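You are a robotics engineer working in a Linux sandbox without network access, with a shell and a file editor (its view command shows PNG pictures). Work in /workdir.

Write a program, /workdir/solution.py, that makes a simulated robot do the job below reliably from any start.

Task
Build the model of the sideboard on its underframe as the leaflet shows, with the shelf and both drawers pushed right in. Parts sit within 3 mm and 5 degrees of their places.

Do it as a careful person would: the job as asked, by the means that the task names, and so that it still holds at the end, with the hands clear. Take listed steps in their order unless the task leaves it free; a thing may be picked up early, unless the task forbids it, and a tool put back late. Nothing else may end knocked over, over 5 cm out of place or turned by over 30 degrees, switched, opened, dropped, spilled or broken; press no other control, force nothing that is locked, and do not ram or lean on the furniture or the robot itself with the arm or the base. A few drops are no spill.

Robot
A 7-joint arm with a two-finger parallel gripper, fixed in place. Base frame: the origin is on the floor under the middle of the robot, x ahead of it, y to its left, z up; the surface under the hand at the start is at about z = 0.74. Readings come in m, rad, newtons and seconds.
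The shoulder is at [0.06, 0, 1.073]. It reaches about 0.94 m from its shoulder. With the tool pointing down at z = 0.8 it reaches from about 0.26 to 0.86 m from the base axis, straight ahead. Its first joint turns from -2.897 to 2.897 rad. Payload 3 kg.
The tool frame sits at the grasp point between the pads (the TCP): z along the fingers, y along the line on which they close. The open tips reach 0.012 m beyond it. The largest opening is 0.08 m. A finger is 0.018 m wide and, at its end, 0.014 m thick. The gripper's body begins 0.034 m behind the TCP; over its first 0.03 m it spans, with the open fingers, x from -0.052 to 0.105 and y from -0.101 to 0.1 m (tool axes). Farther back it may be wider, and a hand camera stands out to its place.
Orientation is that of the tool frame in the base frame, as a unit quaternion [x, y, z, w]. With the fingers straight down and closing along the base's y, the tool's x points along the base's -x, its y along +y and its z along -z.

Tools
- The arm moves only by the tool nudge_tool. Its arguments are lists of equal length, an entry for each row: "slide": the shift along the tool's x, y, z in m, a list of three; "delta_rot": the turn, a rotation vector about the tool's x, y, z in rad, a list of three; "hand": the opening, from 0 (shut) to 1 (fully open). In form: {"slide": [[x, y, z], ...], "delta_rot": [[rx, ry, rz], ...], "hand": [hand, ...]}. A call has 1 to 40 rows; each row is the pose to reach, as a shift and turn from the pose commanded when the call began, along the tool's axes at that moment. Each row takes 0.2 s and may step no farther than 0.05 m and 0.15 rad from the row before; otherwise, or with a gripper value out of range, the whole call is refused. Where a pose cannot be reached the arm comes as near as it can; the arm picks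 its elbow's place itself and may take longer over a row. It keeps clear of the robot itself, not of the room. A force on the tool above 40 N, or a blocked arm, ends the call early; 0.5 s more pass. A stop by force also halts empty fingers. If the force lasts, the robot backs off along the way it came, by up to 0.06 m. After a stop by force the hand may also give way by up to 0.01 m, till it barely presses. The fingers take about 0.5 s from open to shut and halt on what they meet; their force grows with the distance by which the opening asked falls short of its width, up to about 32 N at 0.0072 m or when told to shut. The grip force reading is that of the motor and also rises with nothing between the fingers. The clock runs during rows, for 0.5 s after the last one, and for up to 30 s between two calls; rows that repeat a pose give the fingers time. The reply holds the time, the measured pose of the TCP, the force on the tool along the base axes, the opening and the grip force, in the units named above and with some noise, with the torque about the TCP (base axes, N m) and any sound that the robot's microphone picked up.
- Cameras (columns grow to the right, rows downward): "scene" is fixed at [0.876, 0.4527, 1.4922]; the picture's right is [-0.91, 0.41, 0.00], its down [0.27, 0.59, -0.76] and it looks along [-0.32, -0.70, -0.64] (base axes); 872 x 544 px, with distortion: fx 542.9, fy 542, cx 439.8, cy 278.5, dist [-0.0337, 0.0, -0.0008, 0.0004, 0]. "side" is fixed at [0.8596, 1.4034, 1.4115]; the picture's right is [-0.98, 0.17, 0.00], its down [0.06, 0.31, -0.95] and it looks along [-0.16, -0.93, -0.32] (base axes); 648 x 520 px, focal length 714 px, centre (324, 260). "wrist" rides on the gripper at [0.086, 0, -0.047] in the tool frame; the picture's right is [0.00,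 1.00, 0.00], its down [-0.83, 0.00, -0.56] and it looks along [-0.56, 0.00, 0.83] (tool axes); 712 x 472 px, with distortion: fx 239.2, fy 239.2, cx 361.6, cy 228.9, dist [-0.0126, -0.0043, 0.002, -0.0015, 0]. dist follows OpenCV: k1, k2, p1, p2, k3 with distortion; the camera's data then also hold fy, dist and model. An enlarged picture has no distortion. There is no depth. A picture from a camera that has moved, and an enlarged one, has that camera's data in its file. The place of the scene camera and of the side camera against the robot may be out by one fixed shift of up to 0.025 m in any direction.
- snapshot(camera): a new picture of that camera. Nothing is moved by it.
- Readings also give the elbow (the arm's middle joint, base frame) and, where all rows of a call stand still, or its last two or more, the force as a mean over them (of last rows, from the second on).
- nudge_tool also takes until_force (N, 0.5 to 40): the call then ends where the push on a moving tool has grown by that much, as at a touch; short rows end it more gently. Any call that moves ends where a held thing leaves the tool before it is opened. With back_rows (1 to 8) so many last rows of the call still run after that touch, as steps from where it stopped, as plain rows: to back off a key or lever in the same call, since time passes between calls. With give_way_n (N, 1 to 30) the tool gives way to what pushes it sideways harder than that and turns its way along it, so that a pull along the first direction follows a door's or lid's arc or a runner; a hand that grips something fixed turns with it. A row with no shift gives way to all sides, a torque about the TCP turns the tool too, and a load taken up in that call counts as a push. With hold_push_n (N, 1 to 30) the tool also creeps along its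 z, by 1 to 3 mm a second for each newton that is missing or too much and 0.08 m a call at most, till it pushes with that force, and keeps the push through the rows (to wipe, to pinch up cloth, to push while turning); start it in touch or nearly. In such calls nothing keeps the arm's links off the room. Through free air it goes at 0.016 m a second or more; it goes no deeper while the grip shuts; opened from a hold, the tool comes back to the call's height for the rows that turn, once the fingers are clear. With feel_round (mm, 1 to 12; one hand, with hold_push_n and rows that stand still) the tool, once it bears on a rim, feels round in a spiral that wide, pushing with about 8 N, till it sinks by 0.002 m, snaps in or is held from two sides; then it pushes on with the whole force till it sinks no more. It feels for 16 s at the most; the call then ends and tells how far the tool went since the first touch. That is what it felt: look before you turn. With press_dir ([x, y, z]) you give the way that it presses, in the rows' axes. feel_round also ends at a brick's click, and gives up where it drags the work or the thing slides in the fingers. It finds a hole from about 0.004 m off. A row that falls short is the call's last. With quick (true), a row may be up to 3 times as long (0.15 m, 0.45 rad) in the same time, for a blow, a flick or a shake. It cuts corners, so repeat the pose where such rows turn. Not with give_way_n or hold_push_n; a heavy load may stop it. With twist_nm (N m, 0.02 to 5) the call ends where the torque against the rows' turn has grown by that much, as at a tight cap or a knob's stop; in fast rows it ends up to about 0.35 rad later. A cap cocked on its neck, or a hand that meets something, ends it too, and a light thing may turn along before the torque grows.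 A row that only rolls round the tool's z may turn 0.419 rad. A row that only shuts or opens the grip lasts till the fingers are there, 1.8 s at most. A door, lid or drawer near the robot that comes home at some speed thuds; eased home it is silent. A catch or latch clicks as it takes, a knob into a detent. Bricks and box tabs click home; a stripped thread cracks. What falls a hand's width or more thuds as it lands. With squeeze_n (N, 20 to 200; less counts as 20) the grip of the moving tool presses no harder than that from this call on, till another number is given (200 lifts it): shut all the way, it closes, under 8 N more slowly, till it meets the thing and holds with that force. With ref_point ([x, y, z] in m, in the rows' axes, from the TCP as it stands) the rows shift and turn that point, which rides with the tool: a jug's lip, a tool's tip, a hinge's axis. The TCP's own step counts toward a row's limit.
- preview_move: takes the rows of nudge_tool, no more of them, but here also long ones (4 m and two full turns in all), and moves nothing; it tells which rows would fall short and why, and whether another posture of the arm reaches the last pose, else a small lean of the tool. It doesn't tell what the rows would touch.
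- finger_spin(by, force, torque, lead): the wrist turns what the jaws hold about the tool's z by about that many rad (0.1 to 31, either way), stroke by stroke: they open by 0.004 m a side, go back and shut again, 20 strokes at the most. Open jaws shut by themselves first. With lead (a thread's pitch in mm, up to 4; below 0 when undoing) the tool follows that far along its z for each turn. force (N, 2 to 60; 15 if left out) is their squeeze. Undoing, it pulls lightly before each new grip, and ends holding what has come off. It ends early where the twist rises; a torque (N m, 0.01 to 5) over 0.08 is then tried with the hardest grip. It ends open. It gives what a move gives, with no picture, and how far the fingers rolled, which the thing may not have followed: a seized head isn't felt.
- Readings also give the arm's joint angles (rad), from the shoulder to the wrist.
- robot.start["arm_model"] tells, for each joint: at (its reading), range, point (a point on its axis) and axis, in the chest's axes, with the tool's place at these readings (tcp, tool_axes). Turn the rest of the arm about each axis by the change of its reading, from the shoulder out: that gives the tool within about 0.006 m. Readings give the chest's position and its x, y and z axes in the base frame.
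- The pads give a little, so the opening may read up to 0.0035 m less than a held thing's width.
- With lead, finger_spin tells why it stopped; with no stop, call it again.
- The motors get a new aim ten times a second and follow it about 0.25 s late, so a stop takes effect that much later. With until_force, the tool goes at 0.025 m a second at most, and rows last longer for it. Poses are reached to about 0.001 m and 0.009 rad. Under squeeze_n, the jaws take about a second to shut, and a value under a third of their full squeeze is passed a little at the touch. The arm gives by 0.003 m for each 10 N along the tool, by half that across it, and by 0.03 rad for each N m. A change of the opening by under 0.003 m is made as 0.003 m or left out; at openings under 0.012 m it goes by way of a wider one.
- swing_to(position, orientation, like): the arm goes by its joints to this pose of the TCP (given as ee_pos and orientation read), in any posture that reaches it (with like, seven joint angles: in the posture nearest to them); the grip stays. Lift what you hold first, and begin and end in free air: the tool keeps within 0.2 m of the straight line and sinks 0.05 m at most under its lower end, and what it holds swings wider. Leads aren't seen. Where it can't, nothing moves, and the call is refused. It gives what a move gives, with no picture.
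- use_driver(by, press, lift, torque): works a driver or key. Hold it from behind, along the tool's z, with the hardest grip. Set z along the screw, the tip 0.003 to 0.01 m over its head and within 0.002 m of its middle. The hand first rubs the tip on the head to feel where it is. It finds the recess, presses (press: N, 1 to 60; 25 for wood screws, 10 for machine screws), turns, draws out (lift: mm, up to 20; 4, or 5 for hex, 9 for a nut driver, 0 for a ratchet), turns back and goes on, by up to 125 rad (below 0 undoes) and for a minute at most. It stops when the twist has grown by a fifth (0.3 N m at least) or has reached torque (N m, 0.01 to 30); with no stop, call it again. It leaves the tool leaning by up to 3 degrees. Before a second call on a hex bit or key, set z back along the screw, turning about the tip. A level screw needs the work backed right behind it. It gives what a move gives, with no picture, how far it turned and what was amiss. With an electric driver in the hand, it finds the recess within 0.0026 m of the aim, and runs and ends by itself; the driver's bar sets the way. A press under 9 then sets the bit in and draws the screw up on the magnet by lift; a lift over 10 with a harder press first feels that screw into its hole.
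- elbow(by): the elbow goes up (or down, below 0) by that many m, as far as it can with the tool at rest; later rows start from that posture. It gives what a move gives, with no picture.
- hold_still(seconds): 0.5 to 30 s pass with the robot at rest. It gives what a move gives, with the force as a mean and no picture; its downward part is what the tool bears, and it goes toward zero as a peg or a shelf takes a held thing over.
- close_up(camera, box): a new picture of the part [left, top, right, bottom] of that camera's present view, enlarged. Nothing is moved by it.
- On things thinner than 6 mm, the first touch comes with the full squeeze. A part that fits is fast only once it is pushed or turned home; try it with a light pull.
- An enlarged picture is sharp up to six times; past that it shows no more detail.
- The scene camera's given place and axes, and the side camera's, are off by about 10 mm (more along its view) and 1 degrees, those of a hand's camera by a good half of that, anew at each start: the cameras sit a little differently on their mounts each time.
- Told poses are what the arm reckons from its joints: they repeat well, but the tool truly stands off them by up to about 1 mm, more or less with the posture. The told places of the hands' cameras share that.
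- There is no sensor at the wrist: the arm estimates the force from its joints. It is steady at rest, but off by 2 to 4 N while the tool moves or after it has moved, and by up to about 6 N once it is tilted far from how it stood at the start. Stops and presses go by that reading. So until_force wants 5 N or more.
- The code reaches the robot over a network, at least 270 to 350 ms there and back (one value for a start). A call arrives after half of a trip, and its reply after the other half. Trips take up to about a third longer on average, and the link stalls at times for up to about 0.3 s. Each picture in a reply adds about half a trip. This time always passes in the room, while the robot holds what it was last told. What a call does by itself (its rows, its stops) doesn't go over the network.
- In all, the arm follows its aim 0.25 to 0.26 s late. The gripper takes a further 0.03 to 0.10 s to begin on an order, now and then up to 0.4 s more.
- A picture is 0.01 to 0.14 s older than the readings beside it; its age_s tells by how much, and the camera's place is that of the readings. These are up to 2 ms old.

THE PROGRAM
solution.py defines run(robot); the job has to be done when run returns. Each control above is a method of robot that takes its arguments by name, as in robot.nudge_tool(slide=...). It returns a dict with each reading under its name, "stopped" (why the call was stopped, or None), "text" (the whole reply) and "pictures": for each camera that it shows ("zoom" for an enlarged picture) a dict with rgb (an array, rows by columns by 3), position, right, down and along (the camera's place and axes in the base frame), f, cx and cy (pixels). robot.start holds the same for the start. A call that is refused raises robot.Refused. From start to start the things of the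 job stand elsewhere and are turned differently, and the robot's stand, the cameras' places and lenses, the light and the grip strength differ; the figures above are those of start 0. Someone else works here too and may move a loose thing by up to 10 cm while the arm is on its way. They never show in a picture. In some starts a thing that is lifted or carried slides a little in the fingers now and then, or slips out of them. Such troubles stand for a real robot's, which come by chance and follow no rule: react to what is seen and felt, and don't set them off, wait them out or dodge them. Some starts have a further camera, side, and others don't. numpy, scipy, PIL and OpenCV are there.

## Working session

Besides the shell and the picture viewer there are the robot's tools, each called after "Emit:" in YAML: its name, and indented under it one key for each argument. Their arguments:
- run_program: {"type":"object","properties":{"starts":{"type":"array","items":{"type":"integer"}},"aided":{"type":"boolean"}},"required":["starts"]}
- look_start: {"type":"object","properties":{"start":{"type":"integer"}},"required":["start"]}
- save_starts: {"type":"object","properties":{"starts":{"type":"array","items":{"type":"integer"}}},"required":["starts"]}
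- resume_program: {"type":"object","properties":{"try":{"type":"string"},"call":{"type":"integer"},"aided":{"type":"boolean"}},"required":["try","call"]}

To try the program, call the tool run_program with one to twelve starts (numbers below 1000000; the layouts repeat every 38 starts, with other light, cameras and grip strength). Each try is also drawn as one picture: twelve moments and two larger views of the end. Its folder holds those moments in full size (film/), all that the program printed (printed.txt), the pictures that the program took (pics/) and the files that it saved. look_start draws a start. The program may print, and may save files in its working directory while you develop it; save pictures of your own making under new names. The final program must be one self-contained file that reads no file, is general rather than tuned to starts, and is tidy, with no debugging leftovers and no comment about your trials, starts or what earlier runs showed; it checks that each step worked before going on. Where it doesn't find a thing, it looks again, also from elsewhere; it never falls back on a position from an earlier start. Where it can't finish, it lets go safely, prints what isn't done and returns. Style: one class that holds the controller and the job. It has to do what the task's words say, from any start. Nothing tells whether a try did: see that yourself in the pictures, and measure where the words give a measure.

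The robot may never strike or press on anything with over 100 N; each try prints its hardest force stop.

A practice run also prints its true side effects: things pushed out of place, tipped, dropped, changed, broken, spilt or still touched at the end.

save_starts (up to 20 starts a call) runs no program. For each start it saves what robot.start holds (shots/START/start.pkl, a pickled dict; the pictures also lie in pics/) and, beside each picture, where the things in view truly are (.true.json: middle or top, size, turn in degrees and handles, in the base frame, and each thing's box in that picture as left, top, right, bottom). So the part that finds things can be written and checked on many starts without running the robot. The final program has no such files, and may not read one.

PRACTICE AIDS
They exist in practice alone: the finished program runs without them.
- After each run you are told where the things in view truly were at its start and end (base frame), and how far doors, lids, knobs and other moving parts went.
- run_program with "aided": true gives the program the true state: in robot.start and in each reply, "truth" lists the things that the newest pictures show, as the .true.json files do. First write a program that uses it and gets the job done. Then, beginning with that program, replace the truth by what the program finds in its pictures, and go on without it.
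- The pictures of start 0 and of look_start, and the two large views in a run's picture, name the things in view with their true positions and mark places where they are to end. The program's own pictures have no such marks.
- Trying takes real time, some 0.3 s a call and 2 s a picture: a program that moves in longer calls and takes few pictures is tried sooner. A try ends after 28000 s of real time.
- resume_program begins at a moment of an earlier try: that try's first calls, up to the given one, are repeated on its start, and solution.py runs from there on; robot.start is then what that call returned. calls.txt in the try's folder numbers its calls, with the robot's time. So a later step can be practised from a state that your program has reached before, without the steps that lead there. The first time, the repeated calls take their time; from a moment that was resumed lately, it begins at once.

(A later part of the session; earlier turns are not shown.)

Emit:
run_program:
  starts: [14,16,17,18,20,22,23,25,33,10,29,7]

```text
start 14: the program ran to its end; ended at 245 s after 110 calls; force stops 0; side effects: none; picture: runs/030_start14/film.png
truly, at the start (base frame, m): model underframe middle [0.438, 0.424, 0.762], turned -42.0 degrees; bottom board middle [0.231, 0.431, 0.746], turned -51.0 degrees; top board middle [0.146, 0.4, 0.746], turned -47.0 degrees; bottom board middle [0.516, 0.17, 0.746], turned 136.0 degrees; top board middle [0.438, 0.102, 0.746], turned -37.0 degrees; upright middle [0.206, 0.717, 0.801], turned -135.0 degrees; upright middle [0.231, 0.742, 0.801], turned -135.0 degrees; grooved upright middle [0.157, 0.667, 0.801], turned -135.0 degrees; grooved upright middle [0.181, 0.692, 0.801], turned -135.0 degrees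; upright middle [0.255, 0.766, 0.801], turned -135.0 degrees; wide back panel middle [0.754, 0.139, 0.795], turned -51.0 degrees; narrow back panel middle [0.781, 0.161, 0.795], turned -51.0 degrees; narrow back panel middle [0.809, 0.183, 0.795], turned -51.0 degrees; wide back panel middle [0.836, 0.205, 0.795], turned -51.0 degrees; striped model door middle [0.699, 0.096, 0.795], turned -51.0 degrees; striped model door middle [0.726, 0.118, 0.795], turned -51.0 degrees
truly, at the end (base frame, m): model underframe middle [0.439, 0.423, 0.762], turned -42.0 degrees; bottom board middle [0.453, 0.44, 0.781], turned 138.0 degrees; top board middle [0.146, 0.4, 0.746], turned -47.0 degrees; bottom board middle [0.423, 0.406, 0.781], turned -42.0 degrees; top board middle [0.438, 0.102, 0.746], turned -37.0 degrees; upright middle [0.407, 0.781, 0.743], turned -93.0 degrees; upright middle [0.23, 0.741, 0.801], turned -135.0 degrees; grooved upright middle [0.438, 0.423, 0.83], turned -42.0 degrees; grooved upright middle [0.496, 0.371, 0.83], turned 138.0 degrees; upright middle [0.255, 0.766, 0.801], turned -135.0 degrees; wide back panel middle [0.754, 0.139, 0.795], turned -51.0 degrees; narrow back panel middle [0.781, 0.161, 0.795], turned -51.0 degrees; narrow back panel middle [0.809, 0.183, 0.795], turned -51.0 degrees; wide back panel middle [0.836, 0.205, 0.795], turned -51.0 degrees; striped model door middle [0.699, 0.096, 0.795], turned -51.0 degrees; striped model door middle [0.726, 0.118, 0.795], turned -51.0 degrees
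Stopped: the hand has no room to take the upright. Not done: upright, upright, upright, back panel, back panel, back panel, back panel, door, door, back top board, front top board, shelf, lower drawer, upper drawer.

start 16: the program ran to its end; ended at 894 s after 453 calls; force stops 0; side effects: none; picture: runs/030_start16/film.png
truly, at the start (base frame, m): model underframe middle [0.459, -0.375, 0.762], turned 46.0 degrees; bottom board middle [0.512, -0.094, 0.745], turned -131.0 degrees; top board middle [0.391, -0.054, 0.746], turned -135.0 degrees; bottom board middle [0.239, -0.38, 0.746], turned 34.0 degrees; top board middle [0.131, -0.346, 0.746], turned -135.0 degrees; upright middle [0.74, -0.099, 0.801], turned 129.0 degrees; upright middle [0.762, -0.127, 0.801], turned 129.0 degrees; grooved upright middle [0.696, -0.045, 0.801], turned 129.0 degrees; grooved upright middle [0.718, -0.072, 0.801], turned 129.0 degrees; upright middle [0.784, -0.154, 0.801], turned 129.0 degrees; wide back panel middle [0.234, -0.642, 0.795], turned -140.0 degrees; narrow back panel middle [0.257, -0.668, 0.795], turned -140.0 degrees; narrow back panel middle [0.279, -0.695, 0.795], turned -140.0 degrees; wide back panel middle [0.302, -0.722, 0.795], turned -140.0 degrees; striped model door middle [0.189, -0.588, 0.795], turned -140.0 degrees; striped model door middle [0.211, -0.615, 0.795], turned -140.0 degrees
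truly, at the end (base frame, m): model underframe middle [0.525, -0.428, 0.762], turned 52.0 degrees; bottom board middle [0.508, -0.414, 0.781], turned -128.0 degrees; top board middle [0.543, -0.442, 0.88], turned -128.0 degrees; bottom board middle [0.543, -0.442, 0.781], turned 52.0 degrees; top board middle [0.508, -0.414, 0.878], turned 52.0 degrees; upright middle [0.574, -0.367, 0.83], turned 52.0 degrees; upright middle [0.627, -0.3, 0.83], turned 51.0 degrees; grooved upright middle [0.526, -0.428, 0.83], turned -129.0 degrees; grooved upright middle [0.477, -0.489, 0.83], turned 52.0 degrees; upright middle [0.425, -0.556, 0.83], turned 51.0 degrees; wide back panel middle [0.629, -0.357, 0.828], turned 52.0 degrees; narrow back panel middle [0.584, -0.425, 0.828], turned 52.0 degrees; narrow back panel middle [0.532, -0.483, 0.828], turned -128.0 degrees; wide back panel middle [0.48, -0.545, 0.828], turned -128.0 degrees; striped model door middle [0.569, -0.31, 0.828], turned 52.0 degrees; striped model door middle [0.42, -0.498, 0.828], turned -128.0 degrees
Stopped: the underframe was not found again. Not done: shelf, lower drawer, upper drawer.

start 17: the program ran to its end; ended at 965 s after 515 calls; force stops 0; side effects: none; picture: runs/030_start17/film.png
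truly, at the start (base frame, m): model underframe middle [0.68, 0.014, 0.762], turned -97.0 degrees; bottom board middle [0.517, 0.217, 0.746], turned -90.0 degrees; top board middle [0.422, 0.268, 0.746], turned -90.0 degrees; bottom board middle [0.531, -0.199, 0.746], turned 87.0 degrees; top board middle [0.431, -0.196, 0.745], turned 83.0 degrees; upright middle [0.645, 0.443, 0.801], turned 178.0 degrees; upright middle [0.68, 0.442, 0.801], turned 178.0 degrees; grooved upright middle [0.575, 0.445, 0.801], turned 178.0 degrees; grooved upright middle [0.61, 0.444, 0.801], turned 178.0 degrees; upright middle [0.715, 0.441, 0.801], turned 178.0 degrees; wide back panel middle [0.7, -0.36, 0.795], turned -95.0 degrees; narrow back panel middle [0.735, -0.363, 0.795], turned -95.0 degrees; narrow back panel middle [0.77, -0.367, 0.795], turned -95.0 degrees; wide back panel middle [0.805, -0.37, 0.795], turned -95.0 degrees; striped model door middle [0.63, -0.353, 0.795], turned -95.0 degrees; striped model door middle [0.665, -0.357, 0.795], turned -95.0 degrees
truly, at the end (base frame, m): model underframe middle [0.682, 0.013, 0.762], turned -97.0 degrees; bottom board middle [0.705, 0.01, 0.781], turned 83.0 degrees; top board middle [0.66, 0.016, 0.878], turned -97.0 degrees; bottom board middle [0.66, 0.016, 0.781], turned -97.0 degrees; top board middle [0.705, 0.01, 0.878], turned -97.0 degrees; upright middle [0.692, 0.091, 0.83], turned 83.0 degrees; upright middle [0.702, 0.175, 0.83], turned 83.0 degrees; grooved upright middle [0.683, 0.013, 0.83], turned -97.0 degrees; grooved upright middle [0.673, -0.065, 0.83], turned 83.0 degrees; upright middle [0.663, -0.149, 0.83], turned 83.0 degrees; wide back panel middle [0.735, 0.128, 0.828], turned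 83.0 degrees; narrow back panel middle [0.725, 0.048, 0.828], turned 83.0 degrees; narrow back panel middle [0.717, -0.03, 0.828], turned 83.0 degrees; wide back panel middle [0.706, -0.111, 0.828], turned 83.0 degrees; striped model door middle [0.658, 0.138, 0.828], turned 83.0 degrees; striped model door middle [0.629, -0.102, 0.828], turned -97.0 degrees
The sideboard is built.

start 18: the program ran to its end; ended at 839 s after 428 calls; force stops 0; side effects: none; picture: runs/030_start18/film.png
truly, at the start (base frame, m): model underframe middle [0.591, -0.021, 0.762], turned -83.0 degrees; bottom board middle [0.437, 0.25, 0.746], turned -94.0 degrees; top board middle [0.323, 0.206, 0.746], turned -89.0 degrees; bottom board middle [0.403, -0.122, 0.746], turned 90.0 degrees; top board middle [0.332, -0.183, 0.746], turned -89.0 degrees; upright middle [0.667, 0.395, 0.801], turned 176.0 degrees; upright middle [0.702, 0.393, 0.801], turned 176.0 degrees; grooved upright middle [0.598, 0.399, 0.801], turned 176.0 degrees; grooved upright middle [0.632, 0.397, 0.801], turned 176.0 degrees; upright middle [0.737, 0.39, 0.801], turned 176.0 degrees; wide back panel middle [0.657, -0.399, 0.795], turned -92.0 degrees; narrow back panel middle [0.692, -0.401, 0.795], turned -92.0 degrees; narrow back panel middle [0.727, -0.402, 0.795], turned -92.0 degrees; wide back panel middle [0.762, -0.404, 0.795], turned -92.0 degrees; striped model door middle [0.587, -0.397, 0.795], turned -92.0 degrees; striped model door middle [0.622, -0.398, 0.795], turned -92.0 degrees
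truly, at the end (base frame, m): model underframe middle [0.592, -0.022, 0.762], turned -83.0 degrees; bottom board middle [0.57, -0.025, 0.781], turned -83.0 degrees; top board middle [0.57, -0.025, 0.878], turned 97.0 degrees; bottom board middle [0.615, -0.019, 0.781], turned 97.0 degrees; top board middle [0.615, -0.019, 0.878], turned -83.0 degrees; upright middle [0.583, 0.055, 0.83], turned 97.0 degrees; upright middle [0.572, 0.139, 0.83], turned 97.0 degrees; grooved upright middle [0.593, -0.022, 0.83], turned -83.0 degrees; grooved upright middle [0.602, -0.1, 0.83], turned 97.0 degrees; upright middle [0.613, -0.184, 0.83], turned 97.0 degrees; wide back panel middle [0.616, 0.102, 0.828], turned 97.0 degrees; narrow back panel middle [0.626, 0.022, 0.828], turned -83.0 degrees; narrow back panel middle [0.637, -0.056, 0.828], turned -83.0 degrees; wide back panel middle [0.646, -0.137, 0.828], turned 97.0 degrees; striped model door middle [0.539, 0.093, 0.828], turned 97.0 degrees; striped model door middle [0.569, -0.146, 0.828], turned -83.0 degrees
Stopped: the shelf doesn't go right in. Not done: shelf, lower drawer, upper drawer.

start 20: the program ran to its end; ended at 928 s after 468 calls; force stops 0; side effects: none; picture: runs/030_start20/film.png
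truly, at the start (base frame, m): model underframe middle [0.435, 0.44, 0.762], turned -19.0 degrees; bottom board middle [0.194, 0.449, 0.746], turned -46.0 degrees; top board middle [0.123, 0.393, 0.746], turned -45.0 degrees; bottom board middle [0.48, 0.179, 0.746], turned 134.0 degrees; top board middle [0.412, 0.124, 0.746], turned -40.0 degrees; upright middle [0.129, 0.708, 0.801], turned -133.0 degrees; upright middle [0.153, 0.733, 0.801], turned -133.0 degrees; grooved upright middle [0.081, 0.657, 0.801], turned -133.0 degrees; grooved upright middle [0.105, 0.682, 0.801], turned -133.0 degrees; upright middle [0.177, 0.759, 0.801], turned -133.0 degrees; wide back panel middle [0.754, 0.175, 0.795], turned -50.0 degrees; narrow back panel middle [0.781, 0.198, 0.795], turned -50.0 degrees; narrow back panel middle [0.807, 0.221, 0.795], turned -50.0 degrees; wide back panel middle [0.834, 0.244, 0.795], turned -50.0 degrees; striped model door middle [0.701, 0.13, 0.795], turned -50.0 degrees; striped model door middle [0.728, 0.153, 0.795], turned -50.0 degrees
truly, at the end (base frame, m): model underframe middle [0.435, 0.441, 0.762], turned -19.0 degrees; bottom board middle [0.428, 0.42, 0.781], turned -19.0 degrees; top board middle [0.428, 0.421, 0.878], turned 161.0 degrees; bottom board middle [0.442, 0.463, 0.781], turned 161.0 degrees; top board middle [0.443, 0.463, 0.878], turned -19.0 degrees; upright middle [0.361, 0.466, 0.83], turned 161.0 degrees; upright middle [0.281, 0.494, 0.83], turned 161.0 degrees; grooved upright middle [0.435, 0.442, 0.83], turned -19.0 degrees; grooved upright middle [0.509, 0.416, 0.83], turned 161.0 degrees; upright middle [0.59, 0.389, 0.83], turned 161.0 degrees; wide back panel middle [0.334, 0.517, 0.828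], turned -19.0 degrees; narrow back panel middle [0.41, 0.49, 0.828], turned -19.0 degrees; narrow back panel middle [0.484, 0.466, 0.828], turned -19.0 degrees; wide back panel middle [0.561, 0.439, 0.828], turned 161.0 degrees; striped model door middle [0.308, 0.443, 0.828], turned -19.0 degrees; striped model door middle [0.537, 0.366, 0.828], turned -19.0 degrees
The sideboard is built.

start 22: the program ran to its end; ended at 1141 s after 597 calls; force stops 0; side effects: none; picture: runs/030_start22/film.png
truly, at the start (base frame, m): model underframe middle [0.599, -0.091, 0.762], turned -102.0 degrees; bottom board middle [0.427, 0.102, 0.746], turned -82.0 degrees; top board middle [0.335, 0.089, 0.746], turned -88.0 degrees; bottom board middle [0.438, -0.334, 0.746], turned 80.0 degrees; top board middle [0.323, -0.285, 0.746], turned -92.0 degrees; upright middle [0.665, 0.302, 0.801], turned 173.0 degrees; upright middle [0.699, 0.297, 0.801], turned 173.0 degrees; grooved upright middle [0.595, 0.311, 0.801], turned 173.0 degrees; grooved upright middle [0.63, 0.306, 0.801], turned 173.0 degrees; upright middle [0.734, 0.293, 0.801], turned 173.0 degrees; wide back panel middle [0.644, -0.489, 0.795], turned -92.0 degrees; narrow back panel middle [0.679, -0.49, 0.795], turned -92.0 degrees; narrow back panel middle [0.714, -0.492, 0.795], turned -92.0 degrees; wide back panel middle [0.748, -0.493, 0.795], turned -92.0 degrees; striped model door middle [0.574, -0.487, 0.795], turned -92.0 degrees; striped model door middle [0.609, -0.488, 0.795], turned -92.0 degrees
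truly, at the end (base frame, m): model underframe middle [0.599, -0.092, 0.762], turned -102.0 degrees; bottom board middle [0.621, -0.097, 0.781], turned 78.0 degrees; top board middle [0.621, -0.097, 0.878], turned -102.0 degrees; bottom board middle [0.577, -0.087, 0.781], turned -102.0 degrees; top board middle [0.577, -0.087, 0.878], turned 77.0 degrees; upright middle [0.616, -0.016, 0.83], turned 78.0 degrees; upright middle [0.634, 0.067, 0.83], turned 77.0 degrees; grooved upright middle [0.599, -0.092, 0.83], turned -103.0 degrees; grooved upright middle [0.583, -0.168, 0.83], turned 78.0 degrees; upright middle [0.564, -0.251, 0.83], turned 78.0 degrees; wide back panel middle [0.663, 0.017, 0.828], turned 78.0 degrees; narrow back panel middle [0.645, -0.062, 0.828], turned 77.0 degrees; narrow back panel middle [0.629, -0.138, 0.828], turned -102.0 degrees; wide back panel middle [0.611, -0.218, 0.828], turned -102.0 degrees; striped model door middle [0.587, 0.034, 0.828], turned 78.0 degrees; striped model door middle [0.535, -0.202, 0.828], turned -102.0 degrees
The sideboard is built.

start 23: the program ran to its end; ended at 401 s after 181 calls; force stops 0; side effects: none; picture: runs/030_start23/film.png
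truly, at the start (base frame, m): model underframe middle [0.46, 0.351, 0.762], turned -39.0 degrees; bottom board middle [0.234, 0.437, 0.746], turned -44.0 degrees; top board middle [0.179, 0.37, 0.745], turned -46.0 degrees; bottom board middle [0.489, 0.164, 0.746], turned 132.0 degrees; top board middle [0.448, 0.088, 0.746], turned -47.0 degrees; upright middle [0.21, 0.712, 0.801], turned -133.0 degrees; upright middle [0.234, 0.737, 0.801], turned -133.0 degrees; grooved upright middle [0.162, 0.66, 0.801], turned -133.0 degrees; grooved upright middle [0.186, 0.686, 0.801], turned -133.0 degrees; upright middle [0.258, 0.763, 0.801], turned -133.0 degrees; wide back panel middle [0.802, 0.173, 0.795], turned -50.0 degrees; narrow back panel middle [0.829, 0.196, 0.795], turned -50.0 degrees; narrow back panel middle [0.855, 0.219, 0.795], turned -50.0 degrees; wide back panel middle [0.882, 0.241, 0.795], turned -50.0 degrees; striped model door middle [0.749, 0.128, 0.795], turned -50.0 degrees; striped model door middle [0.775, 0.151, 0.795], turned -50.0 degrees
truly, at the end (base frame, m): model underframe middle [0.462, 0.351, 0.762], turned -39.0 degrees; bottom board middle [0.448, 0.334, 0.781], turned -40.0 degrees; top board middle [0.179, 0.37, 0.745], turned -46.0 degrees; bottom board middle [0.477, 0.368, 0.781], turned 140.0 degrees; top board middle [0.448, 0.088, 0.746], turned -47.0 degrees; upright middle [0.402, 0.401, 0.83], turned 140.0 degrees; upright middle [0.336, 0.455, 0.83], turned 141.0 degrees; grooved upright middle [0.462, 0.351, 0.83], turned -40.0 degrees; grooved upright middle [0.522, 0.301, 0.83], turned 140.0 degrees; upright middle [0.588, 0.247, 0.83], turned 140.0 degrees; wide back panel middle [0.381, 0.584, 0.763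], turned 56.0 degrees; narrow back panel middle [0.829, 0.196, 0.795], turned -50.0 degrees; narrow back panel middle [0.855, 0.219, 0.795], turned -50.0 degrees; wide back panel middle [0.882, 0.241, 0.795], turned -50.0 degrees; striped model door middle [0.749, 0.128, 0.795], turned -50.0 degrees; striped model door middle [0.775, 0.151, 0.795], turned -50.0 degrees
Stopped: the hand has no room to take the wide panel. Not done: back panel, back panel, back panel, back panel, door, door, back top board, front top board, shelf, lower drawer, upper drawer.

start 25: the program ran to its end; ended at 1040 s after 525 calls; force stops 0; side effects: none; picture: runs/030_start25/film.png
truly, at the start (base frame, m): model underframe middle [0.561, 0.338, 0.762], turned -71.0 degrees; bottom board middle [0.279, 0.385, 0.746], turned -42.0 degrees; top board middle [0.256, 0.285, 0.746], turned -40.0 degrees; bottom board middle [0.577, 0.091, 0.746], turned 134.0 degrees; top board middle [0.545, 0.031, 0.746], turned -45.0 degrees; upright middle [0.315, 0.669, 0.801], turned -136.0 degrees; upright middle [0.34, 0.693, 0.801], turned -136.0 degrees; grooved upright middle [0.264, 0.62, 0.801], turned -136.0 degrees; grooved upright middle [0.29, 0.645, 0.801], turned -136.0 degrees; upright middle [0.365, 0.718, 0.801], turned -136.0 degrees; wide back panel middle [0.823, 0.077, 0.795], turned -38.0 degrees; narrow back panel middle [0.844, 0.105, 0.795], turned -38.0 degrees; narrow back panel middle [0.865, 0.133, 0.795], turned -38.0 degrees; wide back panel middle [0.887, 0.16, 0.795], turned -38.0 degrees; striped model door middle [0.78, 0.022, 0.795], turned -38.0 degrees; striped model door middle [0.801, 0.049, 0.795], turned -38.0 degrees
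truly, at the end (base frame, m): model underframe middle [0.562, 0.338, 0.762], turned -70.0 degrees; bottom board middle [0.584, 0.346, 0.781], turned 110.0 degrees; top board middle [0.584, 0.346, 0.878], turned -70.0 degrees; bottom board middle [0.541, 0.331, 0.781], turned -70.0 degrees; top board middle [0.542, 0.331, 0.878], turned 110.0 degrees; upright middle [0.536, 0.412, 0.83], turned 110.0 degrees; upright middle [0.508, 0.492, 0.83], turned 110.0 degrees; grooved upright middle [0.562, 0.338, 0.83], turned -71.0 degrees; grooved upright middle [0.589, 0.265, 0.83], turned 110.0 degrees; upright middle [0.617, 0.185, 0.83], turned 110.0 degrees; wide back panel middle [0.558, 0.465, 0.828], turned 110.0 degrees; narrow back panel middle [0.586, 0.388, 0.828], turned 110.0 degrees; narrow back panel middle [0.613, 0.315, 0.828], turned 110.0 degrees; wide back panel middle [0.64, 0.238, 0.828], turned 110.0 degrees; striped model door middle [0.486, 0.439, 0.828], turned 110.0 degrees; striped model door middle [0.567, 0.212, 0.828], turned 110.0 degrees
All parts are put in, but these seem out of place: door.

start 33: the program ran to its end; ended at 1000 s after 488 calls; force stops 0; side effects: none; picture: runs/030_start33/film.png
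truly, at the start (base frame, m): model underframe middle [0.479, -0.161, 0.762], turned -95.0 degrees; bottom board middle [0.373, 0.054, 0.746], turned -87.0 degrees; top board middle [0.282, 0.073, 0.746], turned -88.0 degrees; bottom board middle [0.365, -0.329, 0.746], turned 89.0 degrees; top board middle [0.28, -0.327, 0.746], turned -85.0 degrees; upright middle [0.599, 0.215, 0.801], turned 169.0 degrees; upright middle [0.634, 0.208, 0.801], turned 169.0 degrees; grooved upright middle [0.531, 0.228, 0.801], turned 169.0 degrees; grooved upright middle [0.565, 0.221, 0.801], turned 169.0 degrees; upright middle [0.668, 0.201, 0.801], turned 169.0 degrees; wide back panel middle [0.56, -0.549, 0.795], turned -98.0 degrees; narrow back panel middle [0.595, -0.554, 0.795], turned -98.0 degrees; narrow back panel middle [0.63, -0.558, 0.795], turned -98.0 degrees; wide back panel middle [0.665, -0.563, 0.795], turned -98.0 degrees; striped model door middle [0.491, -0.54, 0.795], turned -98.0 degrees; striped model door middle [0.526, -0.544, 0.795], turned -98.0 degrees
truly, at the end (base frame, m): model underframe middle [0.479, -0.162, 0.762], turned -95.0 degrees; bottom board middle [0.501, -0.164, 0.781], turned 85.0 degrees; top board middle [0.282, 0.073, 0.746], turned -88.0 degrees; bottom board middle [0.457, -0.16, 0.781], turned -95.0 degrees; top board middle [0.28, -0.327, 0.746], turned -85.0 degrees; upright middle [0.486, -0.085, 0.83], turned 85.0 degrees; upright middle [0.493, 0.0, 0.83], turned 85.0 degrees; grooved upright middle [0.479, -0.162, 0.83], turned -95.0 degrees; grooved upright middle [0.472, -0.24, 0.83], turned 85.0 degrees; upright middle [0.465, -0.325, 0.83], turned 85.0 degrees; wide back panel middle [0.528, -0.046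, 0.828], turned -95.0 degrees; narrow back panel middle [0.521, -0.127, 0.828], turned -95.0 degrees; narrow back panel middle [0.514, -0.205, 0.828], turned -95.0 degrees; wide back panel middle [0.507, -0.286, 0.828], turned -95.0 degrees; striped model door middle [0.451, -0.038, 0.828], turned -95.0 degrees; striped model door middle [0.43, -0.279, 0.828], turned -95.0 degrees
Stopped: the arm doesn't get to where it has to be. Not done: back top board, front top board, shelf, lower drawer, upper drawer.

start 10: the program ran to its end; ended at 1013 s after 530 calls; force stops 0; side effects: none; picture: runs/030_start10/film.png
truly, at the start (base frame, m): model underframe middle [0.461, -0.285, 0.762], turned -135.0 degrees; bottom board middle [0.455, -0.051, 0.746], turned -134.0 degrees; top board middle [0.418, 0.027, 0.746], turned -135.0 degrees; bottom board middle [0.192, -0.317, 0.746], turned 45.0 degrees; top board middle [0.116, -0.277, 0.746], turned -131.0 degrees; upright middle [0.738, -0.142, 0.801], turned 131.0 degrees; upright middle [0.761, -0.168, 0.801], turned 131.0 degrees; grooved upright middle [0.692, -0.089, 0.801], turned 131.0 degrees; grooved upright middle [0.715, -0.115, 0.801], turned 131.0 degrees; upright middle [0.784, -0.194, 0.801], turned 131.0 degrees; wide back panel middle [0.144, -0.603, 0.795], turned -112.0 degrees; narrow back panel middle [0.176, -0.616, 0.795], turned -112.0 degrees; narrow back panel middle [0.209, -0.629, 0.795], turned -112.0 degrees; wide back panel middle [0.241, -0.642, 0.795], turned -112.0 degrees; striped model door middle [0.079, -0.577, 0.795], turned -112.0 degrees; striped model door middle [0.111, -0.59, 0.795], turned -112.0 degrees
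truly, at the end (base frame, m): model underframe middle [0.461, -0.287, 0.762], turned -135.0 degrees; bottom board middle [0.445, -0.271, 0.781], turned -135.0 degrees; top board middle [0.445, -0.271, 0.878], turned -135.0 degrees; bottom board middle [0.477, -0.303, 0.781], turned 45.0 degrees; top board middle [0.477, -0.303, 0.878], turned 45.0 degrees; upright middle [0.516, -0.232, 0.83], turned 45.0 degrees; upright middle [0.576, -0.172, 0.83], turned 45.0 degrees; grooved upright middle [0.461, -0.287, 0.83], turned -136.0 degrees; grooved upright middle [0.405, -0.342, 0.83], turned 45.0 degrees; upright middle [0.345, -0.402, 0.83], turned 45.0 degrees; wide back panel middle [0.573, -0.23, 0.828], turned 45.0 degrees; narrow back panel middle [0.515, -0.287, 0.828], turned 45.0 degrees; narrow back panel middle [0.461, -0.342, 0.828], turned 45.0 degrees; wide back panel middle [0.402, -0.4, 0.828], turned -135.0 degrees; striped model door middle [0.519, -0.175, 0.828], turned 45.0 degrees; striped model door middle [0.348, -0.345, 0.828], turned -135.0 degrees
The sideboard is built.

start 29: the program ran to its end; ended at 546 s after 260 calls; force stops 0; side effects: none; picture: runs/030_start29/film.png
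truly, at the start (base frame, m): model underframe middle [0.517, 0.092, 0.762], turned -91.0 degrees; bottom board middle [0.413, 0.306, 0.746], turned -90.0 degrees; top board middle [0.322, 0.27, 0.746], turned -87.0 degrees; bottom board middle [0.424, -0.085, 0.746], turned 88.0 degrees; top board middle [0.341, -0.148, 0.746], turned -94.0 degrees; upright middle [0.592, 0.493, 0.801], turned 176.0 degrees; upright middle [0.627, 0.491, 0.801], turned 176.0 degrees; grooved upright middle [0.523, 0.499, 0.801], turned 176.0 degrees; grooved upright middle [0.557, 0.496, 0.801], turned 176.0 degrees; upright middle [0.662, 0.488, 0.801], turned 176.0 degrees; wide back panel middle [0.629, -0.291, 0.795], turned -105.0 degrees; narrow back panel middle [0.663, -0.299, 0.795], turned -105.0 degrees; narrow back panel middle [0.697, -0.308, 0.795], turned -105.0 degrees; wide back panel middle [0.731, -0.317, 0.795], turned -105.0 degrees; striped model door middle [0.561, -0.273, 0.795], turned -105.0 degrees; striped model door middle [0.595, -0.282, 0.795], turned -105.0 degrees
truly, at the end (base frame, m): model underframe middle [0.517, 0.092, 0.762], turned -91.0 degrees; bottom board middle [0.495, 0.093, 0.781], turned -91.0 degrees; top board middle [0.322, 0.27, 0.746], turned -87.0 degrees; bottom board middle [0.54, 0.092, 0.781], turned 89.0 degrees; top board middle [0.341, -0.148, 0.746], turned -94.0 degrees; upright middle [0.519, 0.171, 0.83], turned 89.0 degrees; upright middle [0.52, 0.255, 0.83], turned 89.0 degrees; grooved upright middle [0.518, 0.092, 0.83], turned -91.0 degrees; grooved upright middle [0.516, 0.014, 0.83], turned 89.0 degrees; upright middle [0.515, -0.071, 0.83], turned 89.0 degrees; wide back panel middle [0.558, 0.212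, 0.828], turned 89.0 degrees; narrow back panel middle [0.557, 0.131, 0.828], turned 89.0 degrees; narrow back panel middle [0.556, 0.052, 0.828], turned 89.0 degrees; wide back panel middle [0.554, -0.029, 0.828], turned -91.0 degrees; striped model door middle [0.703, 0.019, 0.742], turned -4.0 degrees; striped model door middle [0.595, -0.282, 0.795], turned -105.0 degrees
Stopped: the hand has no room to take the door. Not done: door, door, back top board, front top board, shelf, lower drawer, upper drawer.

start 7: the program ran to its end; ended at 1029 s after 533 calls; force stops 0; side effects: none; picture: runs/030_start7/film.png
truly, at the start (base frame, m): model underframe middle [0.544, -0.03, 0.762], turned -87.0 degrees; bottom board middle [0.421, 0.204, 0.746], turned -90.0 degrees; top board middle [0.34, 0.199, 0.746], turned -89.0 degrees; bottom board middle [0.416, -0.249, 0.746], turned 87.0 degrees; top board middle [0.318, -0.219, 0.746], turned -87.0 degrees; upright middle [0.549, 0.401, 0.801], turned 178.0 degrees; upright middle [0.584, 0.4, 0.801], turned 178.0 degrees; grooved upright middle [0.479, 0.404, 0.801], turned 178.0 degrees; grooved upright middle [0.514, 0.403, 0.801], turned 178.0 degrees; upright middle [0.619, 0.398, 0.801], turned 178.0 degrees; wide back panel middle [0.564, -0.386, 0.795], turned -94.0 degrees; narrow back panel middle [0.599, -0.388, 0.795], turned -94.0 degrees; narrow back panel middle [0.634, -0.391, 0.795], turned -94.0 degrees; wide back panel middle [0.669, -0.393, 0.795], turned -94.0 degrees; striped model door middle [0.494, -0.382, 0.795], turned -94.0 degrees; striped model door middle [0.529, -0.384, 0.795], turned -94.0 degrees
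truly, at the end (base frame, m): model underframe middle [0.545, -0.031, 0.762], turned -87.0 degrees; bottom board middle [0.568, -0.03, 0.781], turned 93.0 degrees; top board middle [0.523, -0.032, 0.88], turned 93.0 degrees; bottom board middle [0.523, -0.032, 0.781], turned -87.0 degrees; top board middle [0.568, -0.03, 0.878], turned -87.0 degrees; upright middle [0.542, 0.047, 0.83], turned 93.0 degrees; upright middle [0.537, 0.132, 0.83], turned 93.0 degrees; grooved upright middle [0.546, -0.03, 0.83], turned -88.0 degrees; grooved upright middle [0.55, -0.109, 0.83], turned 93.0 degrees; upright middle [0.554, -0.194, 0.83], turned 93.0 degrees; wide back panel middle [0.578, 0.092, 0.828], turned 93.0 degrees; narrow back panel middle [0.582, 0.01, 0.828], turned -87.0 degrees; narrow back panel middle [0.587, -0.068, 0.828], turned -87.0 degrees; wide back panel middle [0.59, -0.149, 0.828], turned -87.0 degrees; striped model door middle [0.495, 0.088, 0.828], turned 93.0 degrees; striped model door middle [0.515, -0.153, 0.828], turned -87.0 degrees
Stopped: the arm doesn't get to where it has to be. Not done: upper drawer.
```

```bash
cd /workdir && ls && wc -l src/* && ls runs | tail -30
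```

```text
bl.sh
brief.sh
build.py
calan.pkl
cals.pkl
dev.py
dim.py
e1.py
e2.py
e3.py
e4.py
ik.py
layouts.pkl
models.pkl
mont.py
old
pics
q.py
q2.py
q3.py
q4.py
runs
shots
sim.py
simall.sh
solution.py
src
start0
sub.py
t_cal.py
t_find.py
truth.py
v
x
   61 src/10_geom.py
  132 src/15_arm.py
   69 src/17_joints.py
  142 src/20_shapes.py
  114 src/25_kit.py
  176 src/30_vision.py
  171 src/35_find.py
  281 src/50_robot.py
   94 src/60_handle.py
  216 src/65_handle.py
  270 src/70_job.py
    4 src/80_run.py
   83 src/90_dev.py
 1813 total
026_start5
026_start6
026_start7
026_start8
027_start33
028_start1
028_start10
028_start14
028_start16
028_start17
028_start18
028_start20
028_start22
028_start23
028_start25
028_start33
028_start7
029_start1
030_start10
030_start14
030_start16
030_start17
030_start18
030_start20
030_start22
030_start23
030_start25
030_start29
030_start33
030_start7
```

```bash
cd /workdir && cat src/10_geom.py src/15_arm.py src/17_joints.py
```

```text
import itertools
from contextlib import suppress
from types import SimpleNamespace

import cv2
import numpy as np
from scipy import fft
from scipy.ndimage import gaussian_filter
from scipy.optimize import least_squares
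from scipy.spatial.transform import Rotation

MM = 0.001
EYE = np.eye(4)


# ---------------------------------------------------------------- poses (4 x 4 matrices)

def pose(position=(0, 0, 0), turn=(0, 0, 0)):
    """A pose from a position and a rotation vector or matrix."""
    turn = np.asarray(turn, float)
    result = np.eye(4)
    result[:3, :3] = turn if turn.ndim == 2 else Rotation.from_rotvec(turn).as_matrix()
    result[:3, 3] = position
    return result


def flat(x, y, z=0.0, yaw=0.0):
    return pose((x, y, z), (0, 0, yaw))


def at_mm(x, y, z, degrees=0):
    return flat(x * MM, y * MM, z * MM, np.radians(degrees))


def inv(a):
    return pose(-a[:3, :3].T @ a[:3, 3], a[:3, :3].T)


def apply(a, points):
    return np.asarray(points, float) @ a[:3, :3].T + a[:3, 3]


def shifted(a, by):
    return pose(a[:3, 3] + by, a[:3, :3])


def rotvec(a):
    return Rotation.from_matrix(a[:3, :3]).as_rotvec()


def yaw_of(a):
    return np.arctan2(a[1, 0], a[0, 0])


def wrap(angle):
    return (angle + np.pi) % (2 * np.pi) - np.pi


def norm(v, axis=-1):
    return np.linalg.norm(v, axis=axis)

# ---------------------------------------------------------------- the arm and its hand

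SHOULDER = np.array([0.06, 0.0, 1.073])
DOWN = np.diag([-1.0, 1.0, -1.0])
UP = np.array([0.0, 0.0, 1.0])
CAMERA_MOUNT = pose((0.0858, 0.0, -0.0479), Rotation.from_euler("zy", (np.pi / 2, -0.5974)).as_matrix())
TABLE_HEIGHT = 0.74
WIDEST = 0.08
ROW_SHIFT, ROW_TURN, ROWS = 0.045, 0.14, 40
STRIDE = 0.01
MAST = np.array([-0.15, 0.17])
TWIST_LIMITS = (-2.07, 3.64)
UPPER_ARM, FOREARM = 0.3266, 0.3928
ARM_LENGTH = UPPER_ARM + FOREARM
NEAREST = 0.275
WRIST_ROLL = np.array([0, 0, 0, 0, 1, 0, -1])


def to_polar(tool):
    """Bearing and distance from the shoulder, height, twist of the hand and its lean."""
    x, y = tool[:2, 3] - SHOULDER[:2]
    bearing = np.arctan2(y, x)
    turn = flat(0, 0, 0, -bearing)[:3, :3] @ tool[:3, :3]
    axis = np.cross(-UP, turn[:, 2])
    lean = axis / max(norm(axis), 1e-9) * np.arctan2(norm(axis), -turn[2, 2])
    middle = np.mean(TWIST_LIMITS)
    twist = middle + wrap(yaw_of(pose(turn=-lean)[:3, :3] @ turn @ DOWN) - middle)
    return np.array([bearing, np.hypot(x, y), tool[2, 3], twist, lean[0], lean[1]])


def from_polar(*values):
    """The tool pose, or a row of them; with no twist and lean it points down, its camera toward the robot."""
    bearing, radius, height, twist, lean_x, lean_y = np.broadcast_arrays(*values, *[0.0] * (6 - len(values)))
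    heading, lean, roll = (Rotation.from_rotvec(turn) for turn in (
        np.multiply.outer(bearing, UP), np.stack([lean_x, lean_y, 0 * lean_x], -1), np.multiply.outer(twist, UP)))
    result = np.zeros(bearing.shape + (4, 4)) + EYE
    result[..., :3, :3] = (heading * lean * roll).as_matrix() @ DOWN
    result[..., :3, 3] = np.stack([SHOULDER[0] + radius * np.cos(bearing), radius * np.sin(bearing), height], -1)
    return result


def stretch(tool):
    """How far the wrist is from the shoulder at this tool pose, or at a row of them."""
    to_hand = tool[..., :3, 3] - 0.207 * tool[..., :3, 2] - SHOULDER
    along = (to_hand * tool[..., :3, 2]).sum(-1)
    return np.hypot(along, np.sqrt(norm(to_hand) ** 2 - along ** 2) - 0.088)


def cramp(polar):
    """Zero where the wrist has room to bend back for these polar values, above one where it may not."""
    _, radius, height, _, _, lean = polar.T
    wrist = radius + 1j * (height - SHOULDER[2]) - (0.088 - 0.207j) * np.exp(-1j * lean)
    fold = np.arccos(np.clip((FOREARM ** 2 + abs(wrist) ** 2 - UPPER_ARM ** 2) / (2 * FOREARM * abs(wrist)), -1, 1))
    return np.maximum(0, fold - np.angle(wrist) - lean - 1.75) / 0.15


def within_reach(tool):
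    """The pose, drawn toward the robot if the arm is too short for it, or away if it is too near."""
    outward = (tool[:3, 3] - SHOULDER) * (1, 1, 0)
    return shifted(tool, outward / norm(outward) * (max(0, NEAREST - norm(outward)) - 1.1 * max(0, stretch(tool) - ARM_LENGTH + 0.006)))


def strain(tool):
    """Zero where the arm gets to this pose with ease, above one where it may not."""
    twist = to_polar(tool)[3]
    return (max(0, stretch(tool) - ARM_LENGTH + 0.02) / 0.012
            + max(0, TWIST_LIMITS[0] + 0.3 - twist, twist - TWIST_LIMITS[1] + 0.3) / 0.4)


def rows_between(start, end, shift=ROW_SHIFT, turn=ROW_TURN):
    """Poses on the straight way from start to end."""
    way, spin = end[:3, 3] - start[:3, 3], rotvec(inv(start) @ end)
    count = int(np.ceil(max(norm(way) / shift, norm(spin) / turn, 1e-6)))
    return [shifted(start @ pose(turn=spin * part), way * part) for part in np.arange(1, count + 1) / count]


def way_around(start, end):
    """Polar values, a short step apart, on the way round the robot from one set of them to another."""
    change = np.abs(end - start)
    way = np.hypot(change[0] * max(start[1], end[1]), change[1])
    spin = np.hypot(abs((end - start)[[0, 3]].sum()), norm(change[4:])) + change[0] * max(norm(start[4:]), norm(end[4:]))
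    return np.linspace(start, end, 1 + int(np.ceil(max(way / STRIDE, spin / 0.045))))[1:]


def polars_round(tool):
    """The polar values of a tool pose, and of places on a ring round it."""
    own = to_polar(tool)
    return [own] + [np.r_[to_polar(shifted(tool, 0.13 * flat(0, 0, 0, yaw_of(tool) + angle)[:3, 0]))[:2], own[2:]]
                    for angle in np.arange(8) * np.pi / 4]


def carried(points, tools):
    """Where these points of the tool are at each of a row of its poses."""
    return points @ tools[:, :3, :3].transpose(0, 2, 1) + tools[:, None, :3, 3]


def lowest_way(stops, points, heights, cruise):
    """Polar values on the way by these stops, as low as a map of heights lets these points of the tool go.

    With a height to cruise at, the tool climbs to it gently and doesn't dip between the ends.
    """
    polar = np.vstack([stops[0]] + [way_around(a, b) for a, b in zip(stops, stops[1:])])
    ends, steps = np.array([stops[0][2], stops[-1][2]]), np.abs(np.subtract.outer(*[np.arange(len(polar))] * 2))
    spots = carried(points, from_polar(*(polar * (1, 1, 0, 1, 1, 1)).T))
    least = (heights[cells_of(spots)] - spots[..., 2]).max(1)
    least[[0, -1]] = np.maximum(least[[0, -1]], ends)
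    if cruise:
        least = np.maximum(least, np.minimum(max(cruise, ends.min()), (ends + 0.4 * STRIDE * steps[:, [0, -1]]).min(1)))
    polar[:, 2] = (least - STRIDE * np.maximum(steps - 2, 0)).max(1)
    return polar


def hand_boxes(opening):
    """Boxes round the fingers, the body, the camera and the wrist, in the tool frame."""
    half = opening / MM / 2
    fingers = [box(width, (side * half, side * (half + thickness)), span) for side in (-1, 1)
               for width, thickness, span in ((18, 14, (-8, 12)), (21, 20, (-20, -8)), (21, 27, (-34, -20)))]
    return np.array(fingers + [box(46, 202, (-55, -34)), box(63, 202, (-100, -55)), box((-52, -28), 60, (-85, -45)),
                               box((30, 107), 30, (-100, -44)), box(96, 96, (-260, -100))])


def tool_at(x, y, z, yaw=0, lean=0):
    """A tool pose in a thing's frame (mm, degrees).

    With no yaw it closes along y, its camera toward -x; a lean above zero lifts the camera.
    """
    return at_mm(x, y, z, yaw) @ pose(turn=DOWN) @ pose(turn=(0, np.radians(lean), 0))


def make_grip(tool, width, spare):
    return SimpleNamespace(pose=tool, width=width * MM, opening=min((width + spare) * MM, WIDEST))

def make_arm(start):
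    model = {name: np.array(values) for name, values in start["arm_model"].items()}
    chest = np.array(start["chest position"])
    return SimpleNamespace(at=model["at"], ends=model["range"].T, points=model["point"] + chest,
                           axes=model["axis"] / norm(model["axis"])[:, None], tcp=model["tcp"] + chest,
                           turn=Rotation.from_matrix(model["tool_axes"].T))


def arm_at(arm, postures):
    """For rows of joint angles: the tool's place and turn, and the points and axes of the joints."""
    turn, shift = Rotation.identity(len(postures)), np.zeros((len(postures), 3))
    points, axes = [], []
    for point, axis, angles in zip(arm.points, arm.axes, (postures - arm.at).T):
        points.append(turn.apply(point) + shift)
        axes.append(turn.apply(axis))
        turn = turn * Rotation.from_rotvec(np.outer(angles, axis))
        shift = points[-1] - turn.apply(point)
    return turn.apply(arm.tcp) + shift, turn * arm.turn, np.stack(points, 1), np.stack(axes, 1)


def follow(arm, postures, tool):
    """Bring each posture to the tool pose by the least turns of its joints; also gives how each can swivel there."""
    for _ in range(3):
        place, turn, points, axes = arm_at(arm, postures)
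        miss = np.c_[tool[:3, 3] - place, 0.2 * (Rotation.from_matrix(tool[:3, :3]) * turn.inv()).as_rotvec()]
        slopes = np.concatenate([np.cross(axes, place[:, None] - points), 0.2 * axes], 2)
        inverse = slopes @ np.linalg.inv(slopes.transpose(0, 2, 1) @ slopes + 1e-5 * np.eye(6))
        postures = postures + np.clip(np.einsum("njk,nk->nj", inverse, miss), -0.4, 0.4)
    idle = np.eye(7) - inverse @ slopes.transpose(0, 2, 1)
    swivel = idle[np.arange(len(idle)), norm(idle).argmax(1)]
    return postures, swivel / norm(swivel)[:, None]


def discomfort(arm, postures, tool, blocked):
    """High for postures that miss the pose, are wound up, near a joint's end, near the robot or like a blocked one."""
    place, _, points, axes = arm_at(arm, postures)
    elbow, hand = points[:, 3], np.stack([points[:, 5], points[:, 6], (points[:, 6] + place) / 2], 1)
    shoulder = SHOULDER + np.array([[-0.1], [0], [0.1]]) * axes[:, 1, None]
    shortfalls = np.c_[(0.25 - np.minimum(postures - arm.ends[0], arm.ends[1] - postures)) / 0.15,
                       (0.23 - norm(hand[:, :, None] - shoulder[:, None]).min((1, 2))) / 0.05,
                       (0.19 - norm(elbow[:, :2] - MAST)) / 0.07, (1.15 - elbow[:, 2]) / 0.12]
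    return ((np.maximum(shortfalls, 0) ** 4).sum(1) + norm(tool[:3, 3] - place) / 0.003 + 0.1 * postures[:, 2] ** 2 + 0.03 * postures[:, 4] ** 2
            + sum(10 * np.exp(-(norm(postures - posture) / 0.4) ** 2) for posture in blocked))


def next_swivel(arm, posture, rows, ahead, blocked):
    """After how many rows the arm should first swivel to get through them and those ahead, to which posture, and how hard it all is."""
    for swivels in (0, 5):
        postures, costs, firsts = np.array([posture]), np.zeros(1), [None]
        for count, row in enumerate(rows + ahead + (rows + ahead)[-1:] * 6):
            before, (postures, ways) = postures, follow(arm, postures, row)
            costs = costs + 0.5 * discomfort(arm, postures, row, blocked) + (norm(postures - before) / 0.5) ** 4
            fresh = np.arange(len(costs) * (count < len(rows) and count % 2 == 0))
            for _ in range(swivels):
                if not len(fresh):
                    break
                known, fresh = len(costs), np.tile(fresh, 4)
                steps = 0.6 * np.where(np.arange(len(fresh))[:, None] < len(fresh) / 2, ways[fresh], WRIST_ROLL)
                turned, turned_ways = follow(arm, postures[fresh] + steps * np.repeat([1, -1, 1, -1], len(fresh) // 4)[:, None], row)
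                added = 0.7 + discomfort(arm, turned, row, blocked) + 100 * (norm(turned - postures[fresh]) > 1.2)
                firsts += [firsts[k] or (count, posture) for k, posture in zip(fresh, turned)]
                postures, ways, costs = np.vstack([postures, turned]), np.vstack([ways, turned_ways]), np.r_[costs, costs[fresh] + added]
                order = np.argsort(costs)
                kept = order[np.sort(np.unique(np.rint(postures[order][:, [2, 4]] / 0.3), axis=0, return_index=True)[1])[:80]]
                postures, ways, costs, firsts = postures[kept], ways[kept], costs[kept], [firsts[k] for k in kept]
                fresh = np.flatnonzero(kept >= known)
        if costs.min() < 1.5:
            break
    return *(firsts[np.argmin(costs)] or (len(rows) - 1, None)), costs.min()
```

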